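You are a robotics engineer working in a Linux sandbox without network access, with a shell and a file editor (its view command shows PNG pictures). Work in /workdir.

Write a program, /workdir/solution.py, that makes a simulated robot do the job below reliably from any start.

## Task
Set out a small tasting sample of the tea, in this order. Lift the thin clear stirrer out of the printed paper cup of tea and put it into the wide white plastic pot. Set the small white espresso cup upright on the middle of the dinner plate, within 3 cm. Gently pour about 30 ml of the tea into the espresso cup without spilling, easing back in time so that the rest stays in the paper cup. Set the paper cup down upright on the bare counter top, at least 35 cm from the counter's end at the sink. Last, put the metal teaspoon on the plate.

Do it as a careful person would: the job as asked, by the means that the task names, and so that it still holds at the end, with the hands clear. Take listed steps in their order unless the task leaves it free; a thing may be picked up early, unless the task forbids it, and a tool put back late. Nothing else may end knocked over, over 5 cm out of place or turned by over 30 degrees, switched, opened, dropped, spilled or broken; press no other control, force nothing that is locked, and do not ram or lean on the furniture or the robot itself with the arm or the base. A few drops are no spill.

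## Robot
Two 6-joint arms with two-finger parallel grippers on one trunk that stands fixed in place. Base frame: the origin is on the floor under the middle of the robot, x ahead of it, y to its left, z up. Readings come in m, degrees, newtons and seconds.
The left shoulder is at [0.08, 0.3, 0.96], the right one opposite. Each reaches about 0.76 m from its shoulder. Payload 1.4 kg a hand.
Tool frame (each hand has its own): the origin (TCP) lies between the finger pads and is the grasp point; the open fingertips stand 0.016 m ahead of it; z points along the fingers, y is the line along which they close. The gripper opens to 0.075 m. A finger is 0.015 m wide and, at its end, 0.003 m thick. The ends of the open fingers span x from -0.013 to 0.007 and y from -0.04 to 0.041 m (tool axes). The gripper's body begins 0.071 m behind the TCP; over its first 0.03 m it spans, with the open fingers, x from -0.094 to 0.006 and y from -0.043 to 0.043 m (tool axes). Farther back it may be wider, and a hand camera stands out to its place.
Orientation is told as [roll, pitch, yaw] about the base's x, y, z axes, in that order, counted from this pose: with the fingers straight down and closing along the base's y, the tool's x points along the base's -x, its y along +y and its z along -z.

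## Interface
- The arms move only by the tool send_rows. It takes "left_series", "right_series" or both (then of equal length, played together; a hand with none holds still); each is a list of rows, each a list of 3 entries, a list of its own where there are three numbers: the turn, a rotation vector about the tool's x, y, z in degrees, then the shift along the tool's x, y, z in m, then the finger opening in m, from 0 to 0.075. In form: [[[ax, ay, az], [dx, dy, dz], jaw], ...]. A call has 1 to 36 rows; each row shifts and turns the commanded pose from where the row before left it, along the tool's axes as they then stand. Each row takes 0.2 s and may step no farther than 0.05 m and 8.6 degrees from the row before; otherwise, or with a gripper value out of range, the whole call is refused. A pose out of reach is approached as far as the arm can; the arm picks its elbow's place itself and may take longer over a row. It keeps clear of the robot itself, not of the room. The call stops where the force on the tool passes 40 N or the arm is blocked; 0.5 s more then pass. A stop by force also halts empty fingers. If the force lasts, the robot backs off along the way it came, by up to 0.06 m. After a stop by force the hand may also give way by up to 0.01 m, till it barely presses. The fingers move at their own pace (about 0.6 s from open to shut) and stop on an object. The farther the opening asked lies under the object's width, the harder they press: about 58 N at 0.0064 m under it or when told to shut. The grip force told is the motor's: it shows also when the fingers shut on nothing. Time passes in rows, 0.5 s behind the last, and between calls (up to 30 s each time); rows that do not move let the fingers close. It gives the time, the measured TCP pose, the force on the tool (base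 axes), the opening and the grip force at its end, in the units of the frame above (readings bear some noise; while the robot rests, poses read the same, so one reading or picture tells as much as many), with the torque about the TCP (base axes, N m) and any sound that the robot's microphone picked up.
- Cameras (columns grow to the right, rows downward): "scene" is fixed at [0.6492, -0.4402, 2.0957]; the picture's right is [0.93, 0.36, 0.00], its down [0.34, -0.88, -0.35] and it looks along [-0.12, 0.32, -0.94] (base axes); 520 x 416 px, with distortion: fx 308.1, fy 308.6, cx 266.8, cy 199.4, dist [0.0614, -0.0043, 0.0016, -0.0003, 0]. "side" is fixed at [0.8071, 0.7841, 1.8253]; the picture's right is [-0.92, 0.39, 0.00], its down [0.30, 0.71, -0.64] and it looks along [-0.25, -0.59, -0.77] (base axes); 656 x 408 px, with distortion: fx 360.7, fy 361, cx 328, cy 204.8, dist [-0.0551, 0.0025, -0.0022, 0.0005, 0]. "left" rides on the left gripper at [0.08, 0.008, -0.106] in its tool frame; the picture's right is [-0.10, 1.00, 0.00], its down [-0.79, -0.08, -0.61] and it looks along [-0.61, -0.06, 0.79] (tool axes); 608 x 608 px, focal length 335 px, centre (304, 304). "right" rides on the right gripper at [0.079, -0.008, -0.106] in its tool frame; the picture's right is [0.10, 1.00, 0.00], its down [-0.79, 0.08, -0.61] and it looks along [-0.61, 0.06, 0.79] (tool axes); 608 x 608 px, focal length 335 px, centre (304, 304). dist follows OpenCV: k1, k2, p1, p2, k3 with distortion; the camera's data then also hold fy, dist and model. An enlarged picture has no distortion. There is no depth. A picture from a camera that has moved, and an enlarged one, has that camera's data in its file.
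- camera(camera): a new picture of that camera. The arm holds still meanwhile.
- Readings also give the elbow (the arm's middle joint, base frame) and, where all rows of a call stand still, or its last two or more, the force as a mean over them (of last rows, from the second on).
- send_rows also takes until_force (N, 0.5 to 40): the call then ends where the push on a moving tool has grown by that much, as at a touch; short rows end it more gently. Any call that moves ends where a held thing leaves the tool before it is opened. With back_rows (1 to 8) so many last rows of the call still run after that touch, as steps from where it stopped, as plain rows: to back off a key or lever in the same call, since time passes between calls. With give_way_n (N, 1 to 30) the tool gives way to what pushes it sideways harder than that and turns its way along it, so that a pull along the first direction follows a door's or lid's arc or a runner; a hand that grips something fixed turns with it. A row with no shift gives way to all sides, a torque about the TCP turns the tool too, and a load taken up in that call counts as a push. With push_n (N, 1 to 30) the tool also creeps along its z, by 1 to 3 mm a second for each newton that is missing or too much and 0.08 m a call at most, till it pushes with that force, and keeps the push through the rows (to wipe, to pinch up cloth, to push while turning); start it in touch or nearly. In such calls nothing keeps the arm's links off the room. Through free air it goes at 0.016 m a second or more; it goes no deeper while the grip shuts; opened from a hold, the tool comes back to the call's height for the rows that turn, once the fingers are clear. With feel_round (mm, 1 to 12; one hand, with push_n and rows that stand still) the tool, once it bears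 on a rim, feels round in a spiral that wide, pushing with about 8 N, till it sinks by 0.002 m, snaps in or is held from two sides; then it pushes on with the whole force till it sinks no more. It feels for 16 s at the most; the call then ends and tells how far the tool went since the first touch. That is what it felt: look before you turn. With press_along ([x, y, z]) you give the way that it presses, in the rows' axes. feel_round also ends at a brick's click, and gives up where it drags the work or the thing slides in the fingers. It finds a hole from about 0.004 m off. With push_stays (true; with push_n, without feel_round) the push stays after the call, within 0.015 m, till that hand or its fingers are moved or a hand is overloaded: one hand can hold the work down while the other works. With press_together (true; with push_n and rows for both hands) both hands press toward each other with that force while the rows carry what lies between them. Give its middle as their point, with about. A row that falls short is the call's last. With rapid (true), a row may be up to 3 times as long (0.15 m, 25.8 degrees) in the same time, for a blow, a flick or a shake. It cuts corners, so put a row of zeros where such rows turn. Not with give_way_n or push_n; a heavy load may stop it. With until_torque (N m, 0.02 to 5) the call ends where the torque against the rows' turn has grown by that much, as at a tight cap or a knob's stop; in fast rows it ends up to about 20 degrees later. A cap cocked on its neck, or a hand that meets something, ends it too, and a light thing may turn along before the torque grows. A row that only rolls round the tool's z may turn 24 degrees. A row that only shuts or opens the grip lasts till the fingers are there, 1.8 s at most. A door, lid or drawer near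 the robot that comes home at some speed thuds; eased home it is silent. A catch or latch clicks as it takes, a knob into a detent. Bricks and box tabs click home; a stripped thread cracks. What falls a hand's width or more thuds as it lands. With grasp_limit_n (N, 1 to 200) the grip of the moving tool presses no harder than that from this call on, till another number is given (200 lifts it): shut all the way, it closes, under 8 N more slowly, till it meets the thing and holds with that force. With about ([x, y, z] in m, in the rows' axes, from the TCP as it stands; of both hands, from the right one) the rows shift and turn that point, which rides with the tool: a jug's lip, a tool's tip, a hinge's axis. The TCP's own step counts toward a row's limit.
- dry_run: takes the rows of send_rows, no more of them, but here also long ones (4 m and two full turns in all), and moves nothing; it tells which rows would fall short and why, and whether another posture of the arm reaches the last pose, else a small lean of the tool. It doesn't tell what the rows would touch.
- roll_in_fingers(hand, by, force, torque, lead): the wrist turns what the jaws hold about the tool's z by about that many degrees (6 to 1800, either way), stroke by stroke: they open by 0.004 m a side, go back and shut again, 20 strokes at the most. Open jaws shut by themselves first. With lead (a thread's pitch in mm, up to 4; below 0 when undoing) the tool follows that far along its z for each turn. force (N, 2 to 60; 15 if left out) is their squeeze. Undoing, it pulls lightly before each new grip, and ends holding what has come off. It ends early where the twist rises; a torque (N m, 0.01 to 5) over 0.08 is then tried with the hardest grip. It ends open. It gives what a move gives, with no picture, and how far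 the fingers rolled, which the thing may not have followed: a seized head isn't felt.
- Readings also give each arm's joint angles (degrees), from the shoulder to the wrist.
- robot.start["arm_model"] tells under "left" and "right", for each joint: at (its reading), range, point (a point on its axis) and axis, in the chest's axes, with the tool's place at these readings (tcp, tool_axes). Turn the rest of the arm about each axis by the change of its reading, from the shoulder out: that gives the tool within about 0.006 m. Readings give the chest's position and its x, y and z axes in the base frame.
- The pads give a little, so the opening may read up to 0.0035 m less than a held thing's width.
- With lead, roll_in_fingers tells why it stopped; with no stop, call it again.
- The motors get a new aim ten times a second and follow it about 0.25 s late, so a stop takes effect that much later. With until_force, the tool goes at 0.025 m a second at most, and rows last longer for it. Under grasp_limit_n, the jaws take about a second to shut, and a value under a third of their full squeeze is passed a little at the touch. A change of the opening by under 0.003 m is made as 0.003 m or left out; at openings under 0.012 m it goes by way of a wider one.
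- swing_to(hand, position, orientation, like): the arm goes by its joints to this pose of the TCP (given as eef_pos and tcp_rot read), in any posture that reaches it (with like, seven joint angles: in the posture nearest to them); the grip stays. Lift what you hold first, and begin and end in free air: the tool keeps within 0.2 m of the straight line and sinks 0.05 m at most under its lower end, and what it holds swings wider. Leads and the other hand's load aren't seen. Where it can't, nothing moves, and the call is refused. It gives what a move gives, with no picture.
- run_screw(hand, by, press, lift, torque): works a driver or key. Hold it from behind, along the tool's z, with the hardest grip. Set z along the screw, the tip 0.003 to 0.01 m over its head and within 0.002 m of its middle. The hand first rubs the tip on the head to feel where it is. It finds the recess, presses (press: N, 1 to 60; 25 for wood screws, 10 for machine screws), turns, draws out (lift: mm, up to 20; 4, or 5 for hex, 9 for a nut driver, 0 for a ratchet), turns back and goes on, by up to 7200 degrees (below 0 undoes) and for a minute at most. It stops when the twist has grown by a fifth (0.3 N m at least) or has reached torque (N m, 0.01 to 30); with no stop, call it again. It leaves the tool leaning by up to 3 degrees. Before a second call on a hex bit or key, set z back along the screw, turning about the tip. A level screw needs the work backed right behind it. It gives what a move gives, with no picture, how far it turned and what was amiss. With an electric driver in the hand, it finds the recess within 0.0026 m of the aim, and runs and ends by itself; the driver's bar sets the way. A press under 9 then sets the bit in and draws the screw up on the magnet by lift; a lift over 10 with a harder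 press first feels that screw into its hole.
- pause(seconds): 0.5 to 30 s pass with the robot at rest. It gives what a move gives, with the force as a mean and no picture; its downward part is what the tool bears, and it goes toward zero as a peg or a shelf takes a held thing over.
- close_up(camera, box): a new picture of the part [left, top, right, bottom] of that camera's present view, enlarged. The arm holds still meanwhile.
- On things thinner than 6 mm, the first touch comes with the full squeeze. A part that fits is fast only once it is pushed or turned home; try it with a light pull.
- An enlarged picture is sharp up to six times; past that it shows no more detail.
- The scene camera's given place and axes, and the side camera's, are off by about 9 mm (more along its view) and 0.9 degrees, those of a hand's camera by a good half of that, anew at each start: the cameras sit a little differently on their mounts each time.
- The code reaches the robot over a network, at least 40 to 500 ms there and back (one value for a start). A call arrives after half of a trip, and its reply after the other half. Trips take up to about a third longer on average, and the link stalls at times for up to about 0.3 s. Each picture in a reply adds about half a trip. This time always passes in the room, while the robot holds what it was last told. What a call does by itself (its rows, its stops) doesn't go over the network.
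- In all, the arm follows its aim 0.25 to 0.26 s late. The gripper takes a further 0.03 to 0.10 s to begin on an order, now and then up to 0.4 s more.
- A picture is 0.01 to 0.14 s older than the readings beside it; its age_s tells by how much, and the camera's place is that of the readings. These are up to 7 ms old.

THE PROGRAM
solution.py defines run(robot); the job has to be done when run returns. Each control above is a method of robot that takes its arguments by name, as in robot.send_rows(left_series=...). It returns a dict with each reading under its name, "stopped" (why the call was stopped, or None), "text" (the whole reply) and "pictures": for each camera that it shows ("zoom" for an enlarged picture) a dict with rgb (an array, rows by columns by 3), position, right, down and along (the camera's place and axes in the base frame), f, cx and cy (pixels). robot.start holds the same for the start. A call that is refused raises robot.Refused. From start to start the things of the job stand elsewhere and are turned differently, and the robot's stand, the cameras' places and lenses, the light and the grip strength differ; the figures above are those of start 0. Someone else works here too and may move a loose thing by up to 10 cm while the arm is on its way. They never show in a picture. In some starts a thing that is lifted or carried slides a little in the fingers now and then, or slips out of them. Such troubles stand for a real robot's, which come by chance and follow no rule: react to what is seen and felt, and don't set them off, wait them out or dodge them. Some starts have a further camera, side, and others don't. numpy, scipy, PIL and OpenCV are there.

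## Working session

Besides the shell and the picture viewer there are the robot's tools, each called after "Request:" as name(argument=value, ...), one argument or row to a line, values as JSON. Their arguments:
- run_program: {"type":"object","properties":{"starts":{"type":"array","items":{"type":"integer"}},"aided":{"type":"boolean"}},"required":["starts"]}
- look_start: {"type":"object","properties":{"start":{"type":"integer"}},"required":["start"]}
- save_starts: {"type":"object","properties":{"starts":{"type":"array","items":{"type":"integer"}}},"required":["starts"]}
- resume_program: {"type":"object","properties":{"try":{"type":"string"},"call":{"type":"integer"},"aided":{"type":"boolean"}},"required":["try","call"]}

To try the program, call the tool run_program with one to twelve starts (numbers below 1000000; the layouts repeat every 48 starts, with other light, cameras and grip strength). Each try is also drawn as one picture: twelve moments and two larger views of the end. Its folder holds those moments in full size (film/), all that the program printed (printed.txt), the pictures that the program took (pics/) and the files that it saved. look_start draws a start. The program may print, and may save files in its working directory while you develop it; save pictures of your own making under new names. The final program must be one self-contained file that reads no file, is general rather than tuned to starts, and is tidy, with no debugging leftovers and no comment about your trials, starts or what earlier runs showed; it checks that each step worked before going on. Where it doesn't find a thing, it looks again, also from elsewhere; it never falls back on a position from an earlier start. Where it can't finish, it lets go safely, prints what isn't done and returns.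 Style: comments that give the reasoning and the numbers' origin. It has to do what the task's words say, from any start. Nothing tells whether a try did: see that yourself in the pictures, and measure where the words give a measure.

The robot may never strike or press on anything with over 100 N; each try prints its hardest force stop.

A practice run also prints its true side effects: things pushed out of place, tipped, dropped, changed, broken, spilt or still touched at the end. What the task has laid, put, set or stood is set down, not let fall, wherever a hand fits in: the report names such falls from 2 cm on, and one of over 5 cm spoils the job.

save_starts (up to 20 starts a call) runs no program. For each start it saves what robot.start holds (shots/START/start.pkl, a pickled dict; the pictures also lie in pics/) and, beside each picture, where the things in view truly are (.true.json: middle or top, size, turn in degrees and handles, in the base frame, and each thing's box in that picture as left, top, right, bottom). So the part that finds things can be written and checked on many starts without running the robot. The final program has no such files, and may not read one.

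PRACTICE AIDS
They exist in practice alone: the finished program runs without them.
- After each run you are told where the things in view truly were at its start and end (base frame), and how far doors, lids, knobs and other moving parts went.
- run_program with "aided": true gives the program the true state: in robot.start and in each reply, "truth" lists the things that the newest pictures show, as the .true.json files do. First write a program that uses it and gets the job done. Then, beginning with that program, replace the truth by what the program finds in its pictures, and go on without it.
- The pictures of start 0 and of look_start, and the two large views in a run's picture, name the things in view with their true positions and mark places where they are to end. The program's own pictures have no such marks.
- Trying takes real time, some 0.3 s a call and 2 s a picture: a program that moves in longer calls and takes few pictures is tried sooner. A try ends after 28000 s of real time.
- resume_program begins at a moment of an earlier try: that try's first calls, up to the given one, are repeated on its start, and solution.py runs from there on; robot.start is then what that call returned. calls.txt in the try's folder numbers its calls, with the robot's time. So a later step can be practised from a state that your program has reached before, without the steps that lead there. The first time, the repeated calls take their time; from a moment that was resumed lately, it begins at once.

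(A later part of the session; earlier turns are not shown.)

```bash
cd /workdir && cat src/b_things.py
```

```text
# ---------------------------------------------------------------------------- the things
# Shapes were measured in enlarged pictures and agree with the things' overall sizes to 1 mm.
# A thing's own frame has its origin under its middle, z up; `pose` is where it is believed to be.

FINGERTIP = np.array([0.007, 0.0, 0.016])   # the corner that is lowest when the fingers slant down


class Thing:
    name, pose = "", None
    radius = 0.0      # of the circle that it fills on the counter
    turns = (0.0,)    # the turns about z that a search has to try
    hull = None       # points whose convex hull encloses it
    seen = False      # whether the last look found it,
    view = None       # and in which close-up
    sure = 0.55       # the share of its edges that has to show; look-alikes reach 0.35

    opening, parting = 0.075, 0.075   # between the fingers on the way in, and on the way out
    shut, squeeze = 0.0, 20           # the opening asked and the newtons allowed in the grip
    widths = (-1, 1)                  # what such a grip can read
    approach = (0.0, 0.0)             # how far back and up from the grasp the last straight move begins

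    @property
    def place(self):
        return self.pose[:3, 3]

    def outline(self, eye):
        """Its edges in its own frame, as seen from `eye` in that frame."""
        raise NotImplementedError

    def edges(self, eye, pose=None):
        """Its edges in the room, as seen from `eye`."""
        pose = self.pose if pose is None else pose
        return placed(self.outline(pose[:3, :3].T @ (eye - pose[:3, 3])), pose)

    def sign(self):
        """Outlines that show from every side and all have to be there, for searching the counter."""
        return [self.outline(UP)]

    def grasps(self):
        """Tool poses that can take it, its pose in the tool's frame after each, and a cost for each."""
        raise NotImplementedError

    def posts(self):
        """Upright cylinders (x, y, radius, top) that enclose it where it stands."""
        return [(x, y, 0.006, z) for x, y, z in carry(self.pose, self.hull)]


class Vessel(Thing):
    """A round vessel; `profile` lists (outer radius, height) from its foot to its rim."""
    profile = None
    wall = 0.0        # the rim's thickness
    inset = 0.0       # how far within the profile its hollow lies,
    floor = 0.003     # and how high that begins
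    give = 0.0        # the share by which each newton of grip narrows it

    def __init__(self):
        self.radius, self.height = self.profile[-1]
        self.hull = np.vstack([circle(self.inside(z) + self.inset, z, 16)[0] for z in np.linspace(0, self.height, 9)])

    def inside(self, height):
        return np.interp(height, self.profile[:, 1], self.profile[:, 0]) - self.inset

    def holds(self, level, tilt=0.0):
        """Millilitres under a level surface that meets the wall's low side at this height."""
        z, step = np.linspace(self.floor, level, 400, retstep=True)
        r = self.inside(z)
        # Each slice is wet beyond a chord, whose distance from the axis shrinks toward the floor.
        chord = np.clip((self.inside(level) - (level - z) / np.tan(np.radians(tilt) + 1e-9)) / r, -1, 1)
        return 1e6 * step * (r * r * (np.arccos(chord) - chord * np.sqrt(1 - chord ** 2))).sum()

    def tilt_that_leaves(self, millilitres):
        tilts = np.arange(85.0, 0, -1)
        return np.interp(millilitres, [self.holds(self.height, t) for t in tilts], tilts)

    def outline(self, eye):
        steps = np.diff(self.profile, axis=0)
        normals = np.vstack([[0, -1], unit(np.c_[steps[:, 1], -steps[:, 0]]), [0, 1]])
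        parts = []
        for k, (r, z) in enumerate(self.profile):
            points, along = circle(r, z, int(r / 0.0005))   # a point every 3 mm
            out = np.cross(along, UP)
            below, above = (((n[0] * out + n[1] * UP) * (eye - points)).sum(1) > 0 for n in normals[k:k + 2])
            if k == len(steps):
                # On the near side the rim shows against the inside, so its inner edge is the clear one.
                points = points - self.wall * out * (below & above)[:, None]
                shows = below | above
            else:
                shows = below != above
                parts += self.flanks(eye, k, normals[k + 1])
            parts.append((points[shows], along[shows]))
        return join(parts)

    def flanks(self, eye, k, normal):
        """The two lines along which the view grazes the wall between rings k and k + 1."""
        (r0, z0), (r1, z1) = self.profile[k:k + 2]
        cos = (normal[0] * r0 - normal[1] * (eye[2] - z0)) / (normal[0] * np.hypot(*eye[:2]) + 1e-9)
        if abs(cos) >= 1:
            return []
        lines = [np.array([r0 * out + z0 * UP, r1 * out + z1 * UP])
                 for out in heading(bearing(eye) + np.array([1, -1]) * np.degrees(np.arccos(cos)))]
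        return [polyline(ends, [int(np.linalg.norm(np.cross(ends[1] - ends[0], unit(eye))) / 0.003) + 1])
                for ends in lines]

    def sign(self):
        return [circle(self.radius, self.height, 72)]

    def shows(self, points, eye):
        """Which points in or over it an eye above sees clear of the rim."""
        over_rim = points[..., 2] - self.place[2] - self.height
        at_rim = points - (eye - points) * (over_rim / (eye - points)[..., 2])[..., None]
        out = np.linalg.norm((at_rim - self.place)[..., :2], axis=-1) - self.radius
        return (out < -self.wall - 0.0015) | ((out > 0.0015) & (over_rim > 0))

    def posts(self):
        return [(*self.place[:2], self.radius, self.place[2] + self.height)]


class Pot(Vessel):
    name, profile, wall, inset = "plastic pot", np.array([(0.036, 0), (0.0452, 0.0615)]), 0.0025, 0.0025


class PaperCup(Vessel):
    name, profile, wall, inset = "paper cup", np.array([(0.0234, 0), (0.0348, 0.0884)]), 0.0008, 0.0022
    give = 0.0097
    # It is 64.5 mm wide at the pads and yields 1.6 N a millimetre, so 56 mm asks for about 11 N.
    shut, widths, approach = 0.056, (0.05, 0.068), (0.065, 0.01)

    def grasps(self):
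        """From the side, with the fingers flat enough to leave the front of the rim free to pour.
        The flatter grasp is higher up, for the camera under the hand. Its x then points ahead."""
        azimuth, pitch = combinations(np.arange(0, 360, 7.5), [25, 30])
        own = rigid(pointing(0.0, pitch), [-0.006, 0, 0] + np.interp(pitch, [25, 30], [0.057, 0.052])[:, None] * UP)
        return rigid(about(2, azimuth), self.place) @ own, np.linalg.inv(own), 0.3 * (pitch < 30)


class EspressoCup(Vessel):
    """Its handle, 7 mm thick, lies along its own x and reaches 51 mm from the axis."""
    name, wall, inset = "espresso cup", 0.0034, 0.0039
    profile = np.array([(0.0176, 0), (0.0278, 0.0204), (0.0308, 0.0556)])
    handle = polyline(np.array([[0.033, 0, 0.0455], [0.042, 0, 0.0465], [0.0475, 0, 0.039],
                                [0.0455, 0, 0.027], [0.037, 0, 0.02]]), [6, 5, 4, 3])
    widths, approach = (0.052, 0.064), (0.045, 0.035)

    def grasps(self):
        """Round its body, with the handle between the fingers or well ahead of their tips."""
        azimuth, pitch = combinations(np.r_[-48:49:6, 156:205:6], [28, 32, 37, 43, 50])
        height = np.interp(pitch, [28, 37], [0.048, 0.04])
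        own = rigid(pointing(azimuth, pitch), height[:, None] * UP - 0.004 * heading(azimuth))
        near_finger = np.where(azimuth < 90, azimuth / 48, (azimuth - 180) / 24)
        return self.pose @ own, np.linalg.inv(own), 0.3 * near_finger ** 4 + 0.1 * ((pitch - 38) / 10) ** 2

    def posts(self):
        return super().posts() + [(*(self.place + out * self.pose[:3, 0])[:2], 0.005, self.place[2] + 0.05)
                                  for out in (0.036, 0.046)]


class Plate(Thing):
    name, radius, height = "dinner plate", 0.12, 0.024
    floor = 0.005   # height of its flat middle
    hull = circle(radius, 0.02, 24)[0]

    def outline(self, eye):
        """Its edge and both sides of the blue line."""
        return join([circle(0.1197, 0.0201, 120), circle(0.1113, 0.0195, 70), circle(0.1073, 0.0191, 70)])

    def surface(self, points, radius=0.0):
        """How high it stands within `radius` of these points: flat out to 72 mm, then a raised border."""
        out = np.linalg.norm((points - self.place)[..., :2], axis=-1)
        out = np.clip(self.radius, out - radius, out + radius)
        return COUNTER + np.interp(out, [0.072, 0.088, 0.12, 0.125], [self.floor, 0.017, 0.023, 0])

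    def posts(self):
        return []


class Spoon(Thing):
    """140 mm long with its bowl toward its own x; the handle arches up to the neck."""
    name, radius, turns = "teaspoon", 0.02, np.arange(0, 360, 6.0)
    side = np.array([[-0.07, 0.002, 0.003], [-0.066, 0.0045, 0.003], [-0.045, 0.0045, 0.002],
                     [-0.02, 0.0037, 0.007], [0.0, 0.003, 0.011], [0.022, 0.0023, 0.013]])
    bowl = heading(np.arange(-160, 161, 20.0)) @ [[0.0225, 0, -0.002], [0, 0.0145, 0], [0, 0, 0]] + [0.0475, 0, 0.0095]
    hull = np.vstack([side, side * [1, -1, 1], bowl[::2], [[0.0475, 0, 0.0]]])
    opening, parting, widths, approach = 0.034, 0.022, (0.001, 0.012), (0.01, 0.04)
    sure = 0.48       # it mirrors the counter, so stretches of its edge fade

    def sign(self):
        return [join([polyline(self.side * [1, y, 1], [1, 10, 12, 10, 10]) for y in (1, -1)]),
                polyline(self.bowl, [3] * 16)]

    def outline(self, eye):
        return join(self.sign())

    def grasps(self):
        """Near its balance, from either end, with the fingertips down on the counter. Fingers that
        come askew turn it into line as they shut, so its grip is the same as without."""
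        end, along, askew, pitch = combinations([0, 180], [-0.004, -0.02], [-30, -15, 0, 15, 30], [40, 45, 52, 60, 70, 80])
        pinch, axes = along[:, None] * [1, 0, 0], pointing(end, pitch)
        own = rigid(axes, -axes @ FINGERTIP - 0.003 * heading(end))
        return (self.pose @ rigid(about(2, askew), pinch) @ own, np.linalg.inv(shifted(own, pinch)),
                0.1 * ((pitch - 60) / 20) ** 2 + 0.6 * (askew / 30) ** 2 + 0.3 * (along < -0.01))


class Stirrer(Thing):
    """A strip 115 x 6 x 2 mm. Its origin is its foot, its z runs along it, its y lies level."""
    name, length = "stirrer", 0.115
    hull = np.linspace(0, length, 13)[:, None] * UP
    opening, parting, squeeze, approach = 0.07, 0.025, 15, (0.05, 0.03)
    vessel = None     # what it stands in

    def grasps(self):
        """By its top, over the cup's mouth, about the way that it leans. Fingers that come askew
        meet over its foot and sweep its top along the rim, so that the foot does not shove the cup."""
        askew, pitch = combinations(np.arange(-45, 46, 7.5), [20, 28, 35, 45])
        azimuth, slant = bearing(self.pose[:3, 2]) + askew, tilt_of(self.pose)
        sweep = self.length * np.sin(np.radians(slant)) * np.sin(np.radians(askew))
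        excess = sweep - np.clip(sweep, -0.022, 0.022)   # the open fingers have to pass it with 13 mm to spare
        held = rigid(about(2, azimuth) @ about(1, slant), self.place - excess[:, None] * heading(azimuth + 90))
        pinch = held[:, :3, 3] + (self.length - 0.003) * held[:, :3, 2] - 0.004 * heading(azimuth)
        tools = rigid(pointing(azimuth, pitch), pinch)
        return tools, np.linalg.inv(tools) @ held, 0.8 * (askew / 45) ** 2 + 0.2 * ((pitch - 35) / 15) ** 2
```

```bash
cd /workdir && cat src/c_arm.py src/d_survey.py
```

```text
# ---------------------------------------------------------------------------- the arms
# Link sizes are those of robot.start["arm_model"], reduced to a closed form: a turntable, three
# parallel hinges and a wrist whose last two axes meet.
SHOULDER_OUT, UPPER_ARM, FOREARM, FOREARM_BEND, WRIST_LINK = 0.02, 0.2639, 0.2522, 13.78, 0.074
WRIST = np.array([-0.044, 0.0, -0.1663])   # where the last two axes meet, in the tool's frame
LINK_RADIUS, OPEN = 0.04, 0.075

# The hand as balls (x, y, z, radius) in the tool's frame, from side views of it. A finger's y
# counts from its pad. The hand's camera is a 2 cm cube on a rod and hangs lowest when the fingers point ahead.
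FINGER_BALLS = np.array([
    [0.005, 0.001, 0.014, 0.002], [-0.004, 0.001, 0.014, 0.002], [0.003, 0.003, -0.002, 0.004],
    [-0.014, 0.003, 0.0, 0.004], [0.0, 0.006, -0.02, 0.007], [-0.026, 0.006, -0.02, 0.007],
    [-0.004, 0.012, -0.048, 0.012], [-0.035, 0.012, -0.046, 0.012], [-0.06, 0.012, -0.056, 0.011],
    [-0.082, 0.012, -0.061, 0.01]])
BODY_BALLS = np.array(
    [[x, y, -0.083, 0.016] for x in (-0.008, -0.044, -0.08) for y in (-0.032, 0, 0.032)]
    + [[-0.044, 0, -0.125, 0.033], [-0.044, 0, -0.166, 0.042], [0.092, 0, -0.122, 0.016]]
    + [[x, 0, -0.126, 0.008] for x in (0.0, 0.025, 0.05, 0.07)])

# A finger's silhouette in the hand's camera: outer edge, tip, inner edge.
FINGER_EDGE = np.array([[0.007, 0.0197, -0.04], [0.007, 0.0076, -0.011], [0.007, 0.0027, 0.016],
                        [0.007, 0.0001, 0.016], [-0.006, 0.0001, 0.0157], [-0.031, 0.0009, -0.015],
                        [-0.0433, 0.0017, -0.03]])
FINGER_BASE = np.array([[x, y, -0.062] for x in (0.008, -0.06) for y in (0.0, 0.027)])
PALM = np.array([[x, y, z] for x in (0.008, -0.09) for y in (-0.066, 0.066) for z in (-0.063, -0.09)])


def both_fingers(points, opening):
    out = points + np.eye(points.shape[1])[1] * opening / 2
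    return out, out * (1 - 2 * np.eye(points.shape[1])[1])


def straight(start, end, count=12):
    """Poses along a straight line and an even turn, both ends included."""
    share = np.linspace(0, 1, count)[:, None]
    spin = rotvec_of(start[:3, :3].T @ end[:3, :3])
    return rigid(start[:3, :3] @ turn(share * spin), start[:3, 3] + share * (end[:3, 3] - start[:3, 3]))


def backed(poses, back, up):
    """Tool poses drawn back level, against the way that the fingers point, and raised."""
    ahead = (poses[..., :3, 2] - 0.2 * poses[..., :3, 0]) * [1, 1, 0]   # x tells when the fingers point down
    return shifted(poses, up * UP - back * unit(ahead))


class Arm:
    """One arm. Its poses are told in the frame of the map; `offset` and `twist` say how the
    tool truly lies against its readings, and each look through the hand's camera renews them."""

    def __init__(self, cell, side):
        self.cell, self.side = cell, side
        self.sign = 1 if side == "right" else -1
        model, chest = cell.robot.start["arm_model"][side], cell.robot.start["chest position"]
        self.root = np.array([*model["point"][0][:2], model["point"][1][2]]) + chest
        self.limits = np.delete(model["range"], 2, axis=0)   # the third entry is no joint
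        self.offset, self.twist = np.zeros(3), np.eye(3)
        self.usual = None          # offset and twist at the first look
        self.mount = None          # correction of the camera's place on the hand, once measured
        self.command = self.reading()
        self.jaw = OPEN
        self.exit = None           # how far back and up it has to go to be clear of a thing
        self.load = None           # the thing held,
        self.grip = None           # and its pose in the tool's frame

    # -- where it is

    def told(self, what):
        return self.cell.readings[f"{self.side}_{what}"]

    def reading(self):
        angles = Rotation.from_euler("xyz", self.told("tcp_rot"), degrees=True)
        return rigid(angles.as_matrix() @ FINGERS_DOWN, self.told("eef_pos"))

    def from_readings(self, poses):
        return rigid(poses[..., :3, :3] @ self.twist, poses[..., :3, 3] + self.offset)

    def to_readings(self, poses):
        return rigid(poses[..., :3, :3] @ self.twist.T, poses[..., :3, 3] - self.offset)

    @property
    def pose(self):
        return self.from_readings(self.reading())

    def azimuth_of(self, place):
        return bearing(place - self.root)

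    # -- kinematics

    def solve(self, poses):
        """Joint angles, and the slack: the least of degrees to a joint's end and millimetres to full stretch."""
        poses = self.to_readings(poses)
        wrist = poses[..., :3, 3] + poses[..., :3, :3] @ WRIST - self.root
        swing = bearing(wrist)
        axes = about(2, -swing) @ poses[..., :3, :3]
        sideways = np.degrees(np.arcsin(np.clip(axes[..., 1, 2], -1, 1)))
        dip = np.degrees(np.arctan2(-axes[..., 0, 2], -axes[..., 2, 2]))
        rest = np.swapaxes(about(1, dip) @ about(0, sideways) @ FINGERS_DOWN, -1, -2) @ axes
        out = np.hypot(wrist[..., 0], wrist[..., 1]) - SHOULDER_OUT + WRIST_LINK * np.sin(np.radians(dip))
        high = wrist[..., 2] + WRIST_LINK * np.cos(np.radians(dip))
        span = np.hypot(out, high)
        bend = np.arccos(np.clip((span ** 2 - UPPER_ARM ** 2 - FOREARM ** 2) / (2 * UPPER_ARM * FOREARM), -1, 1))
        shoulder = np.degrees(np.arctan2(out, high)
                              - np.arctan2(FOREARM * np.sin(bend), UPPER_ARM + FOREARM * np.cos(bend)))
        elbow = np.degrees(bend) + FOREARM_BEND
        joints = np.stack([self.sign * swing, shoulder, elbow, dip + 180 - shoulder - elbow,
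                           90 - self.sign * sideways, self.sign * bearing(rest[..., :, 0])], -1)
        slack = np.minimum(joints - self.limits[:, 0], self.limits[:, 1] - joints).min(-1)
        # Near the turntable's axis, and with the wrist bent far aside, small moves need fast joints.
        return joints, np.minimum.reduce([slack, 1000 * (UPPER_ARM + FOREARM - span), 72 - np.abs(sideways),
                                          1000 * (np.hypot(wrist[..., 0], wrist[..., 1]) - 0.13)])

    def skeleton(self, joints):
        """Shoulder, elbow, end of the forearm and wrist (... x 4 x 3), by the readings."""
        lean = np.radians(np.cumsum(joints[..., 1:4], -1) - [0, FOREARM_BEND, 0])
        lengths = np.array([UPPER_ARM, FOREARM, WRIST_LINK])
        out, high = (np.insert(np.cumsum(lengths * f(lean), -1), 0, 0, axis=-1) for f in (np.sin, np.cos))
        radial = heading(self.sign * joints[..., :1])
        return self.root + (out + SHOULDER_OUT)[..., None] * radial + high[..., None] * UP

    def forward(self, joints):
        axes = (about(2, self.sign * joints[..., 0]) @ about(1, joints[..., 1:4].sum(-1) - 180)
                @ about(0, self.sign * (90 - joints[..., 4])) @ FINGERS_DOWN @ about(2, self.sign * joints[..., 5]))
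        return self.from_readings(rigid(axes, self.skeleton(joints)[..., 3, :] - axes @ WRIST))

    def around(self, start, end, count=16):
        """A path that is straight as seen from the turntable; it keeps an upright load upright."""
        swings = np.linspace(*(self.azimuth_of(p[:3, 3]) for p in (start, end)), count)
        table = rigid(about(2, swings), self.root)
        return table @ straight(np.linalg.inv(table[0]) @ start, np.linalg.inv(table[-1]) @ end, count)

    def by_joints(self, start, end, count=16):
        path = self.forward(np.linspace(self.solve(start)[0], self.solve(end)[0], count))
        return np.concatenate([start[None], path[1:-1], end[None]])

    def facing(self, azimuth, radius, height, pitch):
        """A tool pose that points straight away from the turntable."""
        return rigid(pointing(azimuth, pitch), self.root * [1, 1, 0] + radius * heading(azimuth) + height * UP)

    def balls(self, poses, opening, grips=None, load=None):
        """Balls (... x n x 4) that stand for the hand, its load and the arm's links at these poses."""
        own = np.vstack([*both_fingers(FINGER_BALLS, opening), BODY_BALLS])
        bones = self.skeleton(self.solve(poses)[0]) + self.offset
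        links = [bones[..., k, :] + share * (bones[..., k + 1, :] - bones[..., k, :])
                 for k, count in enumerate((5, 5, 2)) for share in np.arange(count) / count]
        middles, radii = [carry(poses, own[:, :3]), np.stack(links, -2)], [own[:, 3], [LINK_RADIUS] * len(links)]
        if grips is not None:
            hull = (load or self.load).hull
            middles, radii = middles + [carry(poses @ grips, hull)], radii + [[0.001] * len(hull)]
        middles = np.concatenate(middles, -2)
        return np.concatenate([middles, np.concatenate(radii)[:, None] + 0 * middles[..., :1]], -1)

    # -- moving

    def send(self, commands, **options):
        """Plays poses, told as readings, one to a row; returns why it stopped, or None."""
        for first in range(0, len(commands), 36):
            chain = np.concatenate([self.command[None], commands[first:first + 36]])
            steps = np.linalg.inv(chain[:-1]) @ chain[1:]
            rows = [[np.degrees(rotvec_of(s[:3, :3])).tolist(), s[:3, 3].tolist(), self.jaw] for s in steps]
            reply = self.cell.call("send_rows", **{f"{self.side}_series": rows}, **options)
            self.command = chain[-1]
            if reply["stopped"] or "out of reach" in reply["text"]:
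                self.command = self.reading()   # the robot, too, drops the rest of its aim
                return reply["stopped"] or "out of reach"
        return None

    def follow(self, path, speed, spin, keep_lag):
        """Runs along a path that begins at the tool, easing in and out, at up to m/s and degrees/s.

        The soft joints leave the tool some millimetres off its command. A long move ends with the
        command on the path; keep_lag carries the present lag along, which suits short moves.
        """
        path = self.to_readings(path)
        spins = rotvec_of(np.swapaxes(path[:-1, :3, :3], 1, 2) @ path[1:, :3, :3])
        moves = np.diff(path[:, :3, 3], axis=0)
        joint_moves = np.abs(np.diff(self.solve(self.from_readings(path))[0], axis=0)).max(1)
        seconds = np.maximum.reduce([np.linalg.norm(moves, axis=1) / speed, joint_moves / 70,
                                     np.degrees(np.linalg.norm(spins, axis=1)) / spin]) + 1e-6
        clock = np.r_[0, np.cumsum(seconds)]
        count = int(np.ceil(clock[-1] / 0.2)) + 2
        pace = np.minimum(np.minimum(np.arange(1, count + 1), np.arange(count, 0, -1)) / 3, 1)
        pace = np.minimum(pace * max(1, clock[-1] / 0.2 / pace.sum()), 1)
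        share = np.cumsum(pace) / pace.sum()
        at = np.interp(share * clock[-1], clock, np.arange(len(path)))
        k = np.minimum(at.astype(int), len(moves) - 1)
        part = (at - k)[:, None]
        poses = rigid(path[k, :3, :3] @ turn(part * spins[k]), path[k, :3, 3] + part * moves[k])
        left = np.ones((count, 1)) if keep_lag else 1 - share[:, None]
        lag_turn = rotvec_of(path[0, :3, :3].T @ self.command[:3, :3])
        commands = rigid(poses[:, :3, :3] @ turn(left * lag_turn),
                         poses[:, :3, 3] + left * (self.command[:3, 3] - path[0, :3, 3]))
        return self.send(commands)

    def go(self, path, speed, spin, keep_lag=False):
        """A move that has to get through."""
        stopped = self.follow(path, speed, spin, keep_lag)
        if self.load is not None and not self.holding():
            raise Trouble(f"the {self.load.name} has slipped out of the fingers")
        if stopped and stopped != "out of reach":
            raise Trouble(f"the {self.side} arm was stopped: {stopped}")

    def slide(self, goal, speed=0.08, spin=25.0, keep_lag=False):
        self.go(straight(self.pose, goal), speed, spin, keep_lag)

    def touch_down(self, goal):
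        """Comes down on the goal and feels for the surface: there the tool stops following its command."""
        self.slide(goal, 0.04)
        stalls = 0
        for _ in range(8):
            before = self.pose[2, 3]
            self.slide(shifted(self.pose, -0.004 * UP), keep_lag=True)
            stalls = stalls + 1 if before - self.pose[2, 3] < 0.0015 else 0
            # Friction alone can swallow a step or two, so a stall well above the goal has to last.
            if stalls > (0 if self.pose[2, 3] < goal[2, 3] + 0.003 else 2):
                return
        raise Trouble(f"the {self.side} hand finds nothing under it")

    def settle(self, goal, within=0.002, tries=3):
        """Works the command against the joints' friction till the tool is at the goal."""
        for _ in range(tries):
            miss = np.linalg.inv(self.pose) @ goal
            if np.linalg.norm(miss[:3, 3]) < within and np.linalg.norm(rotvec_of(miss[:3, :3])) < 0.025:
                return
            self.slide(goal, keep_lag=True)

    def set_jaw(self, opening, **options):
        self.jaw = float(opening)
        self.send(self.command[None], **options)
        return self.told("gripper_width")

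    def holding(self):
        """Whether the fingers still feel their load."""
        low, high = self.load.widths
        return low < self.told("gripper_width") < high and self.told("gripper_force") > 3

    # -- looking

    def picture(self):
        """A picture of the hand's camera, told in the tool's frame."""
        view = View(self.cell.call("camera", camera=self.side)["pictures"][self.side])
        view = view.moved(np.linalg.inv(self.reading()))
        if self.mount is None:
            self.mount = self.measure_mount(view)
        return view.moved(self.mount).without(PALM)

    def past_fingers(self, view):
        """Such a picture told in the map, with the fingers and their load masked."""
        hulls = list(both_fingers(np.vstack([FINGER_EDGE, FINGER_BASE]), self.told("gripper_width")))
        if self.load is not None:
            hulls.append(carry(self.grip, self.load.hull))
        return view.without(*hulls).moved(self.pose)

    def measure_mount(self, view):
        """The camera sits up to 1 cm off its given place; the fingers in its picture tell where."""
        points, along = polyline(FINGER_EDGE, [20, 12, 4, 8, 14, 10])
        outline = np.vstack(both_fingers(points, self.told("gripper_width"))), np.vstack(both_fingers(along, 0))
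        shifts = box_of_shifts(view, 0.014, 0.001, 0.014, 0.002)
        start = np.r_[shifts[edge_match(view, outline, shifts, 1.2).argmax()], 0, 0, 0]
        x, found, _ = fit(view, lambda x: placed(outline, rigid(turn(x[3:]), x[:3])), start,
                          [0.006] * 3 + [0.008] * 3, (4, 3, 2, 2))
        if found.mean() < 0.7:
            raise Trouble(f"the {self.side} camera does not show its fingers")
        return np.linalg.inv(rigid(turn(x[3:]), x[:3]))

    def sight(self, view, thing, others, doubt, twist_doubt=1.2):
        """Finds how the tool truly lies by laying the map's things on a picture of its camera.

        `thing` decides where the hand is, within `doubt` of the present belief; the others help
< truncated lines 271-309 >
...f, view, thing, others):
        """Whether a picture plainly shows that the thing is not where the map has it."""
        view = self.past_fingers(view)
        outline = self.in_sight(view, thing, others)
        return len(outline[0]) > 40 and edge_match(view, outline, box_of_shifts(view, 0.004, 0.001), 1.2).max() < 0.2

    @staticmethod
    def in_sight(view, thing, things):
        """The part of a thing's outline that neither the hand nor a nearer vessel hides."""
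        def distance(t):
            return np.linalg.norm(t.place - view.eye)

        nearer = [carry(t.pose, t.hull) for t in things if isinstance(t, Vessel) and t is not thing
                  and (distance(t) < distance(thing) or not isinstance(thing, Vessel))]
        points, along = thing.edges(view.eye)
        shows = sample(view.without(*nearer).clear, view.project(points)) > 0.99
        shows &= (points - view.eye) @ view.axes[2] > 0.02
        return points[shows], along[shows]

    def check_grip(self, view):
        """Measures how the held vessel sits in the fingers; returns whether it was seen there."""
        points, along = self.load.edges(view.eye, self.grip)
        outline = points * [1, 1 - self.load.give * self.told("gripper_force"), 1], along

        def slip(x):
            return rigid(turn(x[3:]), x[:3])

        def fitted(start, spread):
            x, found, seen = fit(view, lambda x: placed(outline, slip(x)), start, spread, (4, 3, 2, 2))
            return found.sum() / max(seen.sum(), 20), x

        share, x = fitted(np.zeros(6), [0.002, 0.002, 0.002, 0.03, 0.03, 0.03])
        if share < 0.7:
            # Between the pads it can slide and swing about their common axis, but hardly otherwise.
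            slides = np.stack(combinations(np.arange(-12, 13) * 0.0015, [-0.002, 0, 0.002], np.arange(-5, 6) * 0.003), 1)
            tries = []
            for swing in np.radians(np.arange(-21, 22, 3)):
                match = edge_match(view, placed(outline, rigid(turn([0, swing, 0]))), slides, 1.5)
                match -= 0.03 * ((slides ** 2).sum(1) / 0.015 ** 2 + (swing / 0.3) ** 2)
                tries.append((match.max(), *slides[match.argmax()], 0, swing, 0))
            slid = fitted(max(tries)[1:], [0.008, 0.002, 0.008, 0.03, 0.15, 0.03])
            if slid[0] > share + 0.08:
                share, x = slid
        self.cell.note("grip", self, view, placed(outline, slip(x)), self.load, share, slip(x))  # DEBUG
        if share > 0.4:
            self.grip = slip(x) @ self.grip
        return share > 0.4


# ---------------------------------------------------------------------------- the survey

def peaks(chart, thing, count):
    """The poses at which the thing's sign best fits a view from straight above."""
    field, parts = edge_field(chart, 1.0), thing.sign()
    level = COUNTER + parts[0][0][:, 2].mean()
    best, best_turn = np.full(field.shape[:2], -1.0), np.zeros(field.shape[:2])
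    for angle in thing.turns:
        below_eye, score = rigid(about(2, angle), [*chart.eye[:2], COUNTER]), 1.0
        for part in parts:
            px, normal = pixel_normals(chart, placed(part, below_eye))
            px = (px - chart.centre).round().astype(int)
            half = np.abs(px).max()
            stencil = np.zeros((2 * half + 1, 2 * half + 1, 2), np.float32)
            np.add.at(stencil, (px[:, 1] + half, px[:, 0] + half), doubled(normal) / len(px))
            match = sum(cv2.filter2D(field[..., k], -1, stencil[..., k], borderType=cv2.BORDER_CONSTANT) for k in (0, 1))
            score = score * np.maximum(match, 0) ** (1 / len(parts))
        best_turn[score > best] = angle
        best = np.maximum(best, score)
    found = []
    for _ in range(count):
        row, column = np.unravel_index(best.argmax(), best.shape)
        x, y, _ = chart.on_level(np.array([column, row]), level)
        found.append((best[row, column], rigid(about(2, best_turn[row, column]), [x, y, COUNTER])))
        cv2.circle(best, (int(column), int(row)), int(0.03 * chart.focal[0] / (chart.eye[2] - level)), -1.0, -1)
    return found


def from_above(views, low, high, pixel):
    """Merges pictures from one eye into a view straight down on a rectangle of the counter."""
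    eye = views[0].eye
    x, y = np.meshgrid(np.arange(high[0], low[0], -pixel), np.arange(high[1], low[1], -pixel), indexing="ij")
    ground = np.dstack([x, y, np.full_like(x, COUNTER)])
    colour, weight = 0, 1e-9
    for view in views:
        px = view.project(ground)
        # Each picture fades out toward its border, so that no seam passes for an edge.
        fade = np.clip(np.minimum(px, view.size - 1 - px).min(-1), 0, 30) * (sample(view.clear, px) + 1e-6)
        colour, weight = colour + sample(view.rgb, px) * fade[..., None], weight + fade
    chart = View({"rgb": (colour / weight[..., None]).astype(np.float32), "position": eye, "right": [0, -1, 0],
                  "down": [-1, 0, 0], "along": -UP, "f": (eye[2] - COUNTER) / pixel,
                  "cx": (high[1] - eye[1]) / pixel + 0.5, "cy": (high[0] - eye[0]) / pixel + 0.5})
    chart.clear = cv2.erode((weight > 0.5).astype(np.float32), np.ones((7, 7)))
    chart.ground = ground
    return chart


def counter_edges(chart, plate):
    """The x of the counter's front edge and the y of its end at the sink."""
    xs, ys = chart.ground[:, 0, 0], chart.ground[0, :, 1]
    # The end is the first dark gap to the right of the plate; a median along it passes over the things.
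    rows = np.abs(xs - plate.place[0] + 0.08) < 0.2
    light = np.ma.median(np.ma.array(chart.lab[rows, :, 0], mask=chart.clear[rows] < 1), axis=0).filled(0)
    beside = ys < plate.place[1] - plate.radius - 0.01
    dark = beside & (light < 0.62 * np.median(light[beside][:40]))
    end = ys[dark.argmax() if dark.any() else -1]
    # The front is the first long straight edge between the plate and the robot.
    columns = (ys > end + 0.03) & (ys < end + 0.75)
    crosswise = -edge_field(chart, 1.2)[:, columns, 0]
    crosswise = cv2.dilate(crosswise, np.ones((3, 1))).sum(1) / (chart.clear[:, columns].sum(1) + 20)
    line = (xs < plate.place[0] - plate.radius - 0.01) & (crosswise > 0.45)
    return xs[line.argmax() if line.any() else -1], end


def bare_room(chart, front, end):
    """For each point of the chart, the radius of plain steel-grey counter around it."""
    lab = cv2.GaussianBlur(chart.lab, (0, 0), 1.2)
    slope = np.sqrt(sum((cv2.Sobel(lab, -1, dx, 1 - dx, scale=1 / 8) ** 2).sum(2) for dx in (0, 1)))
    x, y = chart.ground[..., 0], chart.ground[..., 1]
    on_top = (x > front) & (y > end) & (chart.clear > 0)
    grey = np.median(lab[on_top & (x < front + 0.3) & (y < end + 0.7)], axis=0)
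    # Stains and glare change by under 2 Lab units a pixel, the edges of things by more.
    plain = on_top & (slope < 2) & (np.linalg.norm((lab - grey)[..., 1:], axis=-1) < 10)
    room = cv2.distanceTransform(np.pad(plain, 1).astype(np.uint8), cv2.DIST_L2, 5)[1:-1, 1:-1] * (x[0, 0] - x[1, 0])
    # Plain patches on other things are cut off from the largest one, which is the counter.
    _, patch = cv2.connectedComponents((room > 0.01).astype(np.uint8))
    return room * (patch == np.bincount(patch[patch > 0], minlength=2).argmax())


def tea_level(view, vessel):
    """Height of the tea's edge on the inner wall, or None if the vessel shows no tea."""
    levels = np.arange(vessel.floor + 0.001, vessel.height - 0.008, 0.0002)[:, None, None]
    out = heading(np.arange(0, 360, 3.0))
    edge = vessel.place + vessel.inside(levels) * out + levels * UP
    shows = vessel.shows(edge, view.eye) * sample(view.clear, view.project(edge))
    tea, wet, dry, wall = ((sample(view.lab, view.project(edge + side * out)) * shows[..., None]).sum(1)
                           / (shows.sum(1)[:, None] + 10) + 1e-6 for side in (-0.005, -0.0008, 0.0008, 0.002))
    # Shade darkens the wall too, but only tea is redder than it: by 0.25 or more in a / L, shade by 0.04.
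    darkening = (dry - wet)[:, 0] * (tea[:, 1] / tea[:, 0] - wall[:, 1] / wall[:, 0] > 0.1)
    return levels[darkening.argmax()].item() if darkening.max() > 4 else None


def leaning_stirrer(view, vessel):
    """The likeliest pose of a stirrer with its foot on the vessel's floor and its shaft on the
    rim, and over how many millimetres the picture bears that out."""
    field, lengths = edge_field(view, 0.8), np.arange(0.012, Stirrer.length + 0.012, 0.003)
    pixel = np.linalg.norm(vessel.place - view.eye) / view.focal[0]

    def weigh(lean, askew, back):
        foot = vessel.place + 0.006 * UP - (back * (vessel.inside(0.006) - 0.003))[:, None] * heading(lean + askew)
        axis = unit(vessel.place + vessel.height * UP + (vessel.inside(vessel.height) - 0.003) * heading(lean) - foot)
        points = foot[:, None] + lengths[:, None] * axis[:, None]
        px = view.project(points)
        step = (px[:, -1:] - px[:, :1]) / (len(lengths) - 1)
        normal = unit(step[..., ::-1] * [1, -1])
        # It looks 2 to 6 mm wide as it is twisted, and both its edges have to show. Past its top they have to end.
        weight = vessel.shows(points, view.eye) * np.where(lengths < Stirrer.length, 1, -0.5)
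        evidence = -np.inf
        for half in np.array([0.0011, 0.0017, 0.0024, 0.0031]) / pixel:
            edges = np.minimum(*((sample(field, px + side * normal) * doubled(normal)).sum(-1) for side in (half, -half)))
            evidence = np.maximum(evidence, ((np.maximum(edges, 0) - 0.15) * weight).sum(1))
        evidence = evidence * np.linalg.norm(step[:, 0], axis=1) * pixel * 1000
        slant = np.degrees(np.arccos(axis[:, 2]))
        # Mostly it slides right across; that settles what one picture leaves open.
        return evidence - 2 * (1 - back) - 2 * (askew / 30) ** 2, foot, bearing(axis), slant

    coarse = np.array(combinations(np.arange(0, 360, 1.5), np.arange(-48, 49, 4), [1, 0.6, 0.2, -0.3]))
    likely = coarse[:, np.argsort(-weigh(*coarse)[0])[:40]]
    nudges = np.array(combinations([-0.5, 0, 0.5], [-1.4, 0, 1.4], [-0.13, 0, 0.1]))
    evidence, foot, lean, slant = weigh(*(likely[:, :, None] + nudges[:, None]).reshape(3, -1))
    best = evidence.argmax()
    return rigid(about(2, lean[best]) @ about(1, slant[best]), foot[best]), evidence[best]


def handle_bearing(view, cup):
    """Which way the espresso cup's handle points."""
    angles = np.arange(0, 360, 2.0)
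    handles = band(placed(cup.handle, rigid(about(2, angles), cup.place)), 0.0033, view.eye)
    rim = carry(cup.pose, circle(cup.radius, cup.height, 24)[0])
    return angles[agreement(view, edge_field(view.without(rim, rim=1), 0.8), handles).mean(1).argmax()]


class Overhead:
    """The scene camera. What it shows is the map; each arm finds its own place in that map."""

    def __init__(self, cell):
        self.cell = cell
        self.lens = View(cell.robot.start["pictures"]["scene"])
        self.correction = None   # of its given place, once gauged

    def prepared(self, picture):
        view = View(picture) if self.correction is None else View(picture).moved(self.correction)
        for arm in self.cell.arms:
            for *middle, radius in arm.balls(arm.pose, arm.jaw, arm.grip):
                size = view.focal[0] * (radius + 0.004) / np.linalg.norm(middle - view.eye)
                cv2.circle(view.clear, view.project(np.array(middle)).round().astype(int).tolist(), int(size), 0, -1)
        return view

    def enlarge(self, middle, zoom):
        half = self.lens.size / zoom / 2
        middle = np.clip(middle, half, self.lens.size - half)
        box = np.r_[middle - half, middle + half].round().astype(int).tolist()
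        return self.prepared(self.cell.call("close_up", camera="scene", box=box)["pictures"]["zoom"])

    def close_up(self, place, across=0.2):
        """The sharpest picture that shows this much around the place."""
        span = self.lens.focal[0] * across / np.linalg.norm(place - self.lens.eye)
        return self.enlarge(self.lens.project(place), min(6.0, self.lens.size[1] / span))

    def chart(self):
        """All that the arms can reach, from one plain picture."""
        view = self.prepared(self.cell.call("camera", camera="scene")["pictures"]["scene"])
        return from_above([view], (0.15, -1.0), (1.0, 0.8), 0.0025)

    def fine_chart(self, low, high, pixel=0.0011):
        """A rectangle of the counter, pieced together from as many enlargements as it takes."""
        ground = np.stack(combinations(*np.linspace(low, high, 25).T, [COUNTER]), 1)
        px = self.lens.project(ground)
        px = px[((px > 0) & (px < self.lens.size)).all(1)]
        zoom = np.clip((self.lens.eye[2] - COUNTER) / self.lens.focal[0] / pixel, 1, 6)
        counts = np.ceil(np.ptp(px, axis=0) / (0.9 * self.lens.size / zoom))
        cell_size = np.ptp(px, axis=0) / counts + 1e-6
        tiles = np.unique((px - px.min(0)) // cell_size, axis=0)
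        return from_above([self.enlarge(px.min(0) + (t + 0.5) * cell_size, zoom) for t in tiles], low, high, pixel)

    def examine(self, thing, guess, view=None):
        """Fits the thing to a close-up, within 15 mm of the guess. Returns its pose, the share
        of its edges that were found there, and the close-up."""
        view = view or self.close_up(guess[:3, 3] + 0.03 * UP, 2 * thing.radius + 0.06)
        can_turn = len(thing.turns) > 1
        shifts, tries = np.stack(combinations(*[np.arange(-15, 16) * 0.001] * 2, [0]), 1), []
        for angle in np.arange(-6.0, 7, 2) if can_turn else [0.0]:
            turned = guess @ rigid(about(2, angle))
            match = edge_match(view, thing.edges(view.eye, turned), shifts, 1.0)
            tries.append((match.max(), shifted(turned, shifts[match.argmax()])))
        near = max(tries, key=lambda t: t[0])[1]

        def pose_at(x):
            return rigid(near[:3, :3] @ about(2, x[2]), near[:3, 3] + [x[0], x[1], 0])

        own = placed(thing.edges(view.eye, near), np.linalg.inv(near))
        x, found, _ = fit(view, lambda x: placed(own, pose_at(x)), np.zeros(3),
                          [0.005, 0.005, 3 if can_turn else 1e-3], (3, 2, 2))
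        return pose_at(x), found.mean(), view

    def gauge(self, plate, guess):
        """The camera's given height is off by up to 3 cm; the size of the plate, if it is at the guess, tells."""
        view = self.close_up(guess[:3, 3], 0.3)
        points, along = plate.edges(view.eye, guess)
        ray = (guess[:3, 3] - view.eye) / (guess[:3, 3] - view.eye)[2]
        moves = np.array([[1, 0, 0], [0, 1, 0], ray])
        tries = np.stack(combinations(*[np.arange(-8, 9) * 0.0015] * 2, np.arange(-5, 6) * 0.01), 1)
        start = tries[edge_match(view, (points, along), tries @ moves, 1.2).argmax()]
        x, found, _ = fit(view, lambda x: (points + x @ moves, along), start, [0.01, 0.01, 0.03], (3, 2, 2))
        if found.mean() > 0.7:
            self.correction = rigid(place=-x[2] * ray)
```

```bash
cd /workdir && cat src/e_plan.py
```

```text
# ---------------------------------------------------------------------------- the map and the planner

class Cell:
    """The robot, the map of the counter, and ways through it."""

    def __init__(self, robot):
        self.robot, self.readings = robot, robot.start
        self.arms = [Arm(self, "right"), Arm(self, "left")]
        self.overhead = Overhead(self)
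        self.plate, self.pot, self.cup, self.espresso = Plate(), Pot(), PaperCup(), EspressoCup()
        self.spoon, self.stirrer = Spoon(), Stirrer()
        self.front, self.end = 0.0, -9.0   # the counter's edges, once seen
        self.bare = None                   # rows of x, y and the radius of bare counter there

    def call(self, control, **arguments):
        reply = getattr(self.robot, control)(**arguments)
        if "left_eef_pos" in reply:
            self.readings = reply
        return reply

    def holder(self, thing):
        return next((arm for arm in self.arms if arm.load is thing), None)

    def standing(self):
        things = self.plate, self.pot, self.cup, self.espresso, self.spoon, self.stirrer
        return [t for t in things if t.pose is not None and not self.holder(t)]

    def landmarks(self):
        return [t for t in self.standing() if t.seen and t not in (self.spoon, self.stirrer)]

    # -- weighing poses

    def gap(self, balls, skip=None):
        """The least distance of each set of balls from the counter and what stands on it."""
        x, y, z, r = np.moveaxis(balls, -1, 0)
        # Past the counter's end come the sink's rim, 5 cm higher, and farther on a pan 15 cm high.
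        floor = COUNTER + np.interp(self.end - y, [0.02, 0.05, 0.13, 0.17], [0, 0.06, 0.06, 0.17]) * (x + r > self.front)
        if self.plate.pose is not None:
            floor = np.maximum(floor, self.plate.surface(balls[..., :3], 0.7 * r))
        gaps = z - r - floor + 0.012 * ((r > 0.0015) & (r < 0.005))   # the fingertips may touch down
        for px, py, radius, top in [post for t in self.standing() if t is not skip for post in t.posts()]:
            beside = np.maximum(np.hypot(x - px, y - py) - radius, 0)
            gaps = np.minimum(gaps, np.hypot(beside, np.maximum(z - top, 0)) - r)
        return gaps.min(-1)

    def strain(self, arm, tools, opening, skip=None, grips=None, load=None):
        """A cost for each row of tool poses (... x k x 4 x 4): infinite where one is out of reach or
        collides, about 1 where it only just works, near 0 with 25 mm or degrees to spare."""
        joints, slack = arm.solve(tools)
        cost, reached = np.full(slack.shape[:-1], np.inf), slack.min(-1) > 1
        if reached.any():
            grips = None if grips is None else np.broadcast_to(grips, tools.shape)[reached]
            gap = self.gap(arm.balls(tools[reached], opening, grips, load), skip).min(-1)
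            bent = ((joints[reached][..., 4:] - [90, 0]) / 140) ** 2   # a straight wrist errs least
            cost[reached] = (np.exp(-slack[reached].min(-1) / 12) + np.where(gap > 0, np.exp(-gap / 0.006), np.inf)
                             + bent.sum(-1).max(-1))
        return cost

    def access(self, arm, thing, tools, opening, rise):
        """The cost of coming and going at these grasps with open fingers, and of lifting from them."""
        back, up = thing.approach
        ways = [backed(tools, share * back, share * up) for share in (0, 0.5, 1)] + [backed(tools, 0, rise)]
        return self.strain(arm, np.stack(ways, -3), opening, thing)

    def placing(self, thing, poses, costs, rise):
        """A function that weighs setting the thing down at each of the poses, for an arm and its grips."""
        def weigh(arm, grips):
            return costs[:, None] + self.access(arm, thing, poses[:, None] @ np.linalg.inv(grips), thing.parting, rise)

        return weigh

    def best_grasp(self, thing, weigh, rise):
        """The cost, arm, tool pose and grip that best suit both taking the thing and what `weigh` has to follow."""
        tools, grips, costs = thing.grasps()
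        best = np.inf, None, None, None
        for arm in self.arms:
            cost = costs + self.access(arm, thing, tools, thing.opening, rise)
            able = np.isfinite(cost)
            if able.any():
                distinct, which = np.unique(grips[able].round(6), axis=0, return_inverse=True)
                cost[able] += weigh(arm, distinct).min(0)[which.ravel()]
                k = cost.argmin()
                best = min(best, (cost[k], arm, tools[k], grips[k]), key=lambda plan: plan[0])
        return best

    def bare_spots(self, room):
        """Places with this much bare counter around them that are clear of the things as they now stand."""
        spots = self.bare[self.bare[:, 2] > room]
        for thing in self.standing():
            reach = 0.07 if thing is self.spoon else thing.radius
            spots = spots[np.linalg.norm(spots[:, :2] - thing.place[:2], axis=1) > reach + room]
        spots = spots[spots[:, 0] < self.plate.place[0]]   # farther back the tall clutter begins
        return np.c_[spots[:, :2], np.full(len(spots), COUNTER)], 0.5 * np.exp((room - spots[:, 2]) / 0.015)

    def stopovers(self, thing, weigh, rise):
        """Poses on the counter, each with the cost of taking the thing anew there and finishing."""
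        spots, crowded = self.bare_spots(0.075 if thing is self.spoon else 0.055)
        near = np.argsort(np.linalg.norm(spots - (thing.place + self.plate.place) / 2, axis=1))[:150:3]
        k, angle = combinations(near, np.arange(0, 360, 15))
        poses, (_, grips, costs) = rigid(about(2, angle), spots[k.astype(int)]), thing.grasps()
        onward = np.full(len(poses), np.inf)
        for arm in self.arms:
            finish = costs + weigh(arm, grips).min(0)
            good = [g for g in np.argsort(finish)[:6] if np.isfinite(finish[g])]
            if good:
                taking = self.placing(thing, poses, crowded[k.astype(int)], rise)(arm, grips[good])
                onward = np.minimum(onward, (taking + finish[good]).min(1))
        return poses[np.isfinite(onward)], onward[np.isfinite(onward)]

    # -- travelling

    def travel(self, arm, goal):
        """Takes the lowest way to the goal that keeps 25 mm from everything, as far as its ends allow."""
        start, ways = arm.pose, []
        for lift, pull in zip(*combinations([0, 0.025, 0.05, 0.09, 0.14, 0.2, 0.28], [0, 0.06, 0.12])):
            top = min(start[2, 3], goal[2, 3]) + lift
            a, b = (shifted(p, max(top - p[2, 3], 0) * UP - pull * (top > p[2, 3]) * heading(arm.azimuth_of(p[:3, 3])))
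                    for p in (start, goal))
            for across in (arm.around, arm.by_joints):
                path = np.concatenate([straight(start, a, 5)[:-1], across(a, b, 24), straight(b, goal, 5)[1:]])
                joints, slack = arm.solve(path)
                if slack.min() < min(2, slack[0], slack[-1]) - 0.01 or np.abs(np.diff(joints, axis=0)).max() > 30:
                    continue
                if isinstance(arm.load, Vessel) and tilt_of(path @ arm.grip).max() > tilt_of(start @ arm.grip) + 12:
                    continue
                gap = self.gap(arm.balls(path, arm.jaw, arm.grip))
                allowed = [gap[k] + 0.25 * np.linalg.norm(path[:, :3, 3] - path[k, :3, 3], axis=1) for k in (0, -1)]
                ways.append(((gap - np.minimum(np.minimum(*allowed), 0.025)).min(), path))
            if ways and max(way[0] for way in ways) > -0.004:
                break
        spare, path = max(ways, key=lambda way: min(way[0], -0.004), default=(-1, None))
        if spare < -0.018:
            raise Trouble(f"no clear way for the {arm.side} arm")
        arm.go(path, *((0.12, 25) if isinstance(arm.load, Vessel) else (0.2, 38)))

    def vantage(self, arm, tool, back, up):
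        """A pose with room around it, as nearly as can be this far back and up from the tool pose."""
        less, more = combinations([0, 0.02, 0.04, 0.07, 0.1], [-0.03, -0.015, 0, 0.02, 0.04, 0.07])
        poses = backed(tool, (back - less)[:, None], (up + more)[:, None])
        cost = self.strain(arm, poses[:, None], arm.jaw, grips=arm.grip) + 4 * np.hypot(less, more)
        return poses[cost.argmin()]

    def rest(self, arm):
        """Raises an empty hand over the things and swings it out to its side, off the counter."""
        parked = arm.facing(-70.0 * arm.sign, 0.33, COUNTER + 0.23, 65)
        if np.linalg.norm(arm.pose[:3, 3] - parked[:3, 3]) > 0.05:
            if arm.pose[2, 3] < COUNTER + 0.13:
                arm.slide(self.vantage(arm, arm.pose, 0.01, COUNTER + 0.15 - arm.pose[2, 3]), 0.15)
            arm.jaw = OPEN
            self.travel(arm, parked)
        if arm.usual:
            arm.offset, arm.twist = arm.usual

    def step_aside(self, arm, thing, margin):
        """Takes a loaded hand, over the counter, out of the scene camera's line of sight to the thing."""
        swing, inward = combinations(np.arange(-50, 51, 5.0), np.arange(-0.04, 0.33, 0.02))
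        table = rigid(about(2, swing), arm.root) @ rigid(place=-arm.root)
        poses = table @ shifted(arm.pose, 0.01 * UP - inward[:, None] * heading(arm.azimuth_of(arm.pose[:3, 3])))
        balls, sight = arm.balls(poses, arm.jaw, arm.grip), unit(self.overhead.lens.eye - thing.place)
        clear = (np.linalg.norm(np.cross(balls[..., :3] - thing.place, sight), axis=-1) - balls[..., 3]).min(1)
        cost = (self.strain(arm, poses[:, None], arm.jaw, grips=arm.grip) + (poses[:, 0, 3] < self.front + 0.05)
                + 60 * np.maximum(thing.radius + margin - clear, 0)
                + 2 * np.linalg.norm(poses[:, :3, 3] - arm.pose[:3, 3], axis=1))
        self.travel(arm, poses[cost.argmin()])

    # -- finding things

    def confirm(self, thing, guess, view=None):
        """Whether the thing stands about at the guess; if so, the map takes over all that is seen of it."""
        if thing is self.plate and self.overhead.correction is None:
            self.overhead.gauge(thing, guess)
        if thing is not self.plate and self.plate.seen:
            guess = rigid(guess[:3, :3], [*guess[:2, 3], self.plate.surface(guess[:3, 3])])
        pose, share, view = self.overhead.examine(thing, guess, view)
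        self.note("examine", None, view, thing.edges(view.eye, pose), thing, share, pose)  # DEBUG
        if share < thing.sure:
            return False
        thing.pose, thing.view = pose, view
        if thing is self.espresso:
            thing.pose = rigid(about(2, handle_bearing(view, thing)), thing.place)
        return True

    def search(self, thing, thorough):
        """Looks for the thing all over the counter: in a plain picture, in enlargements, then through the hands."""
        def found_in(chart, view=None):
            others = [t for t in self.landmarks() if t not in (thing, self.plate)]
            for score, guess in peaks(chart, thing, 6):
                free = all(np.linalg.norm((guess[:3, 3] - t.place)[:2]) > t.radius for t in others)
                self.note("peak", None, chart, None, thing, score, guess)  # DEBUG
                if score > 0.25 and free and self.confirm(thing, guess, view):
                    return True
            return False

        if thing is not self.spoon and found_in(self.overhead.chart()):   # the spoon is too thin for that chart
            return True
        if thing is self.plate or not self.plate.seen:
            return found_in(self.overhead.fine_chart((0.25, -0.8), (0.95, 0.6), 0.002))
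        low, high = (self.front - 0.03, self.end - 0.03), (self.plate.place[0] + 0.15, self.end + 0.55)
        farther = (low[0], high[1] - 0.15), (high[0], high[1] + 0.35)
        if any(found_in(self.overhead.fine_chart(*part)) for part in ((low, high), farther)):
            return True
        for arm, side in [(arm, side) for arm in self.arms for side in (0.6, 0.15) if thorough]:
            self.calibrate(arm)
            self.travel(arm, arm.facing(arm.azimuth_of(np.array([0.55, -side * arm.sign, 0])), 0.33, COUNTER + 0.27, 62))
            view = arm.picture()
            any(arm.sight(view, landmark, self.landmarks(), 0.02) for landmark in self.landmarks())
            view = arm.past_fingers(view)
            self.rest(arm)
            if found_in(from_above([view], low, farther[1], 0.0011), view):
                return True
        return False

    def locate(self, things, thorough=True):
        """Brings the map up to date on these things: first where they were, and failing that anywhere."""
        for thing in things:
            thing.seen = thing.pose is not None and self.confirm(thing, thing.pose)
        for thing in things:
            thing.seen = thing.seen or self.search(thing, thorough)

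    def calibrate(self, arm):
        """The arm's first look: from high up, at all the things. Its readings may be 6 degrees off, the map 3 cm."""
        if arm.usual:
            return
        middle = np.mean([t.place for t in self.landmarks()], axis=0)
        for aside, pitch in ((0, 48), (15, 40), (-15, 56)):
            arm.jaw = OPEN
            self.travel(arm, arm.facing(arm.azimuth_of(middle) + aside, 0.36, COUNTER + 0.25, pitch))
            try:
                view = arm.picture()
            except Trouble:
                continue
            if any(arm.sight(view, thing, self.landmarks(), 0.04, 3.0) for thing in self.landmarks()):
                arm.usual = arm.offset, arm.twist
                for other in self.arms:   # most of the offset is the map's, and so the same for both
                    other.offset = other.offset if other.usual else arm.offset
                return
        raise Trouble(f"the {arm.side} hand's camera does not find the things")
```

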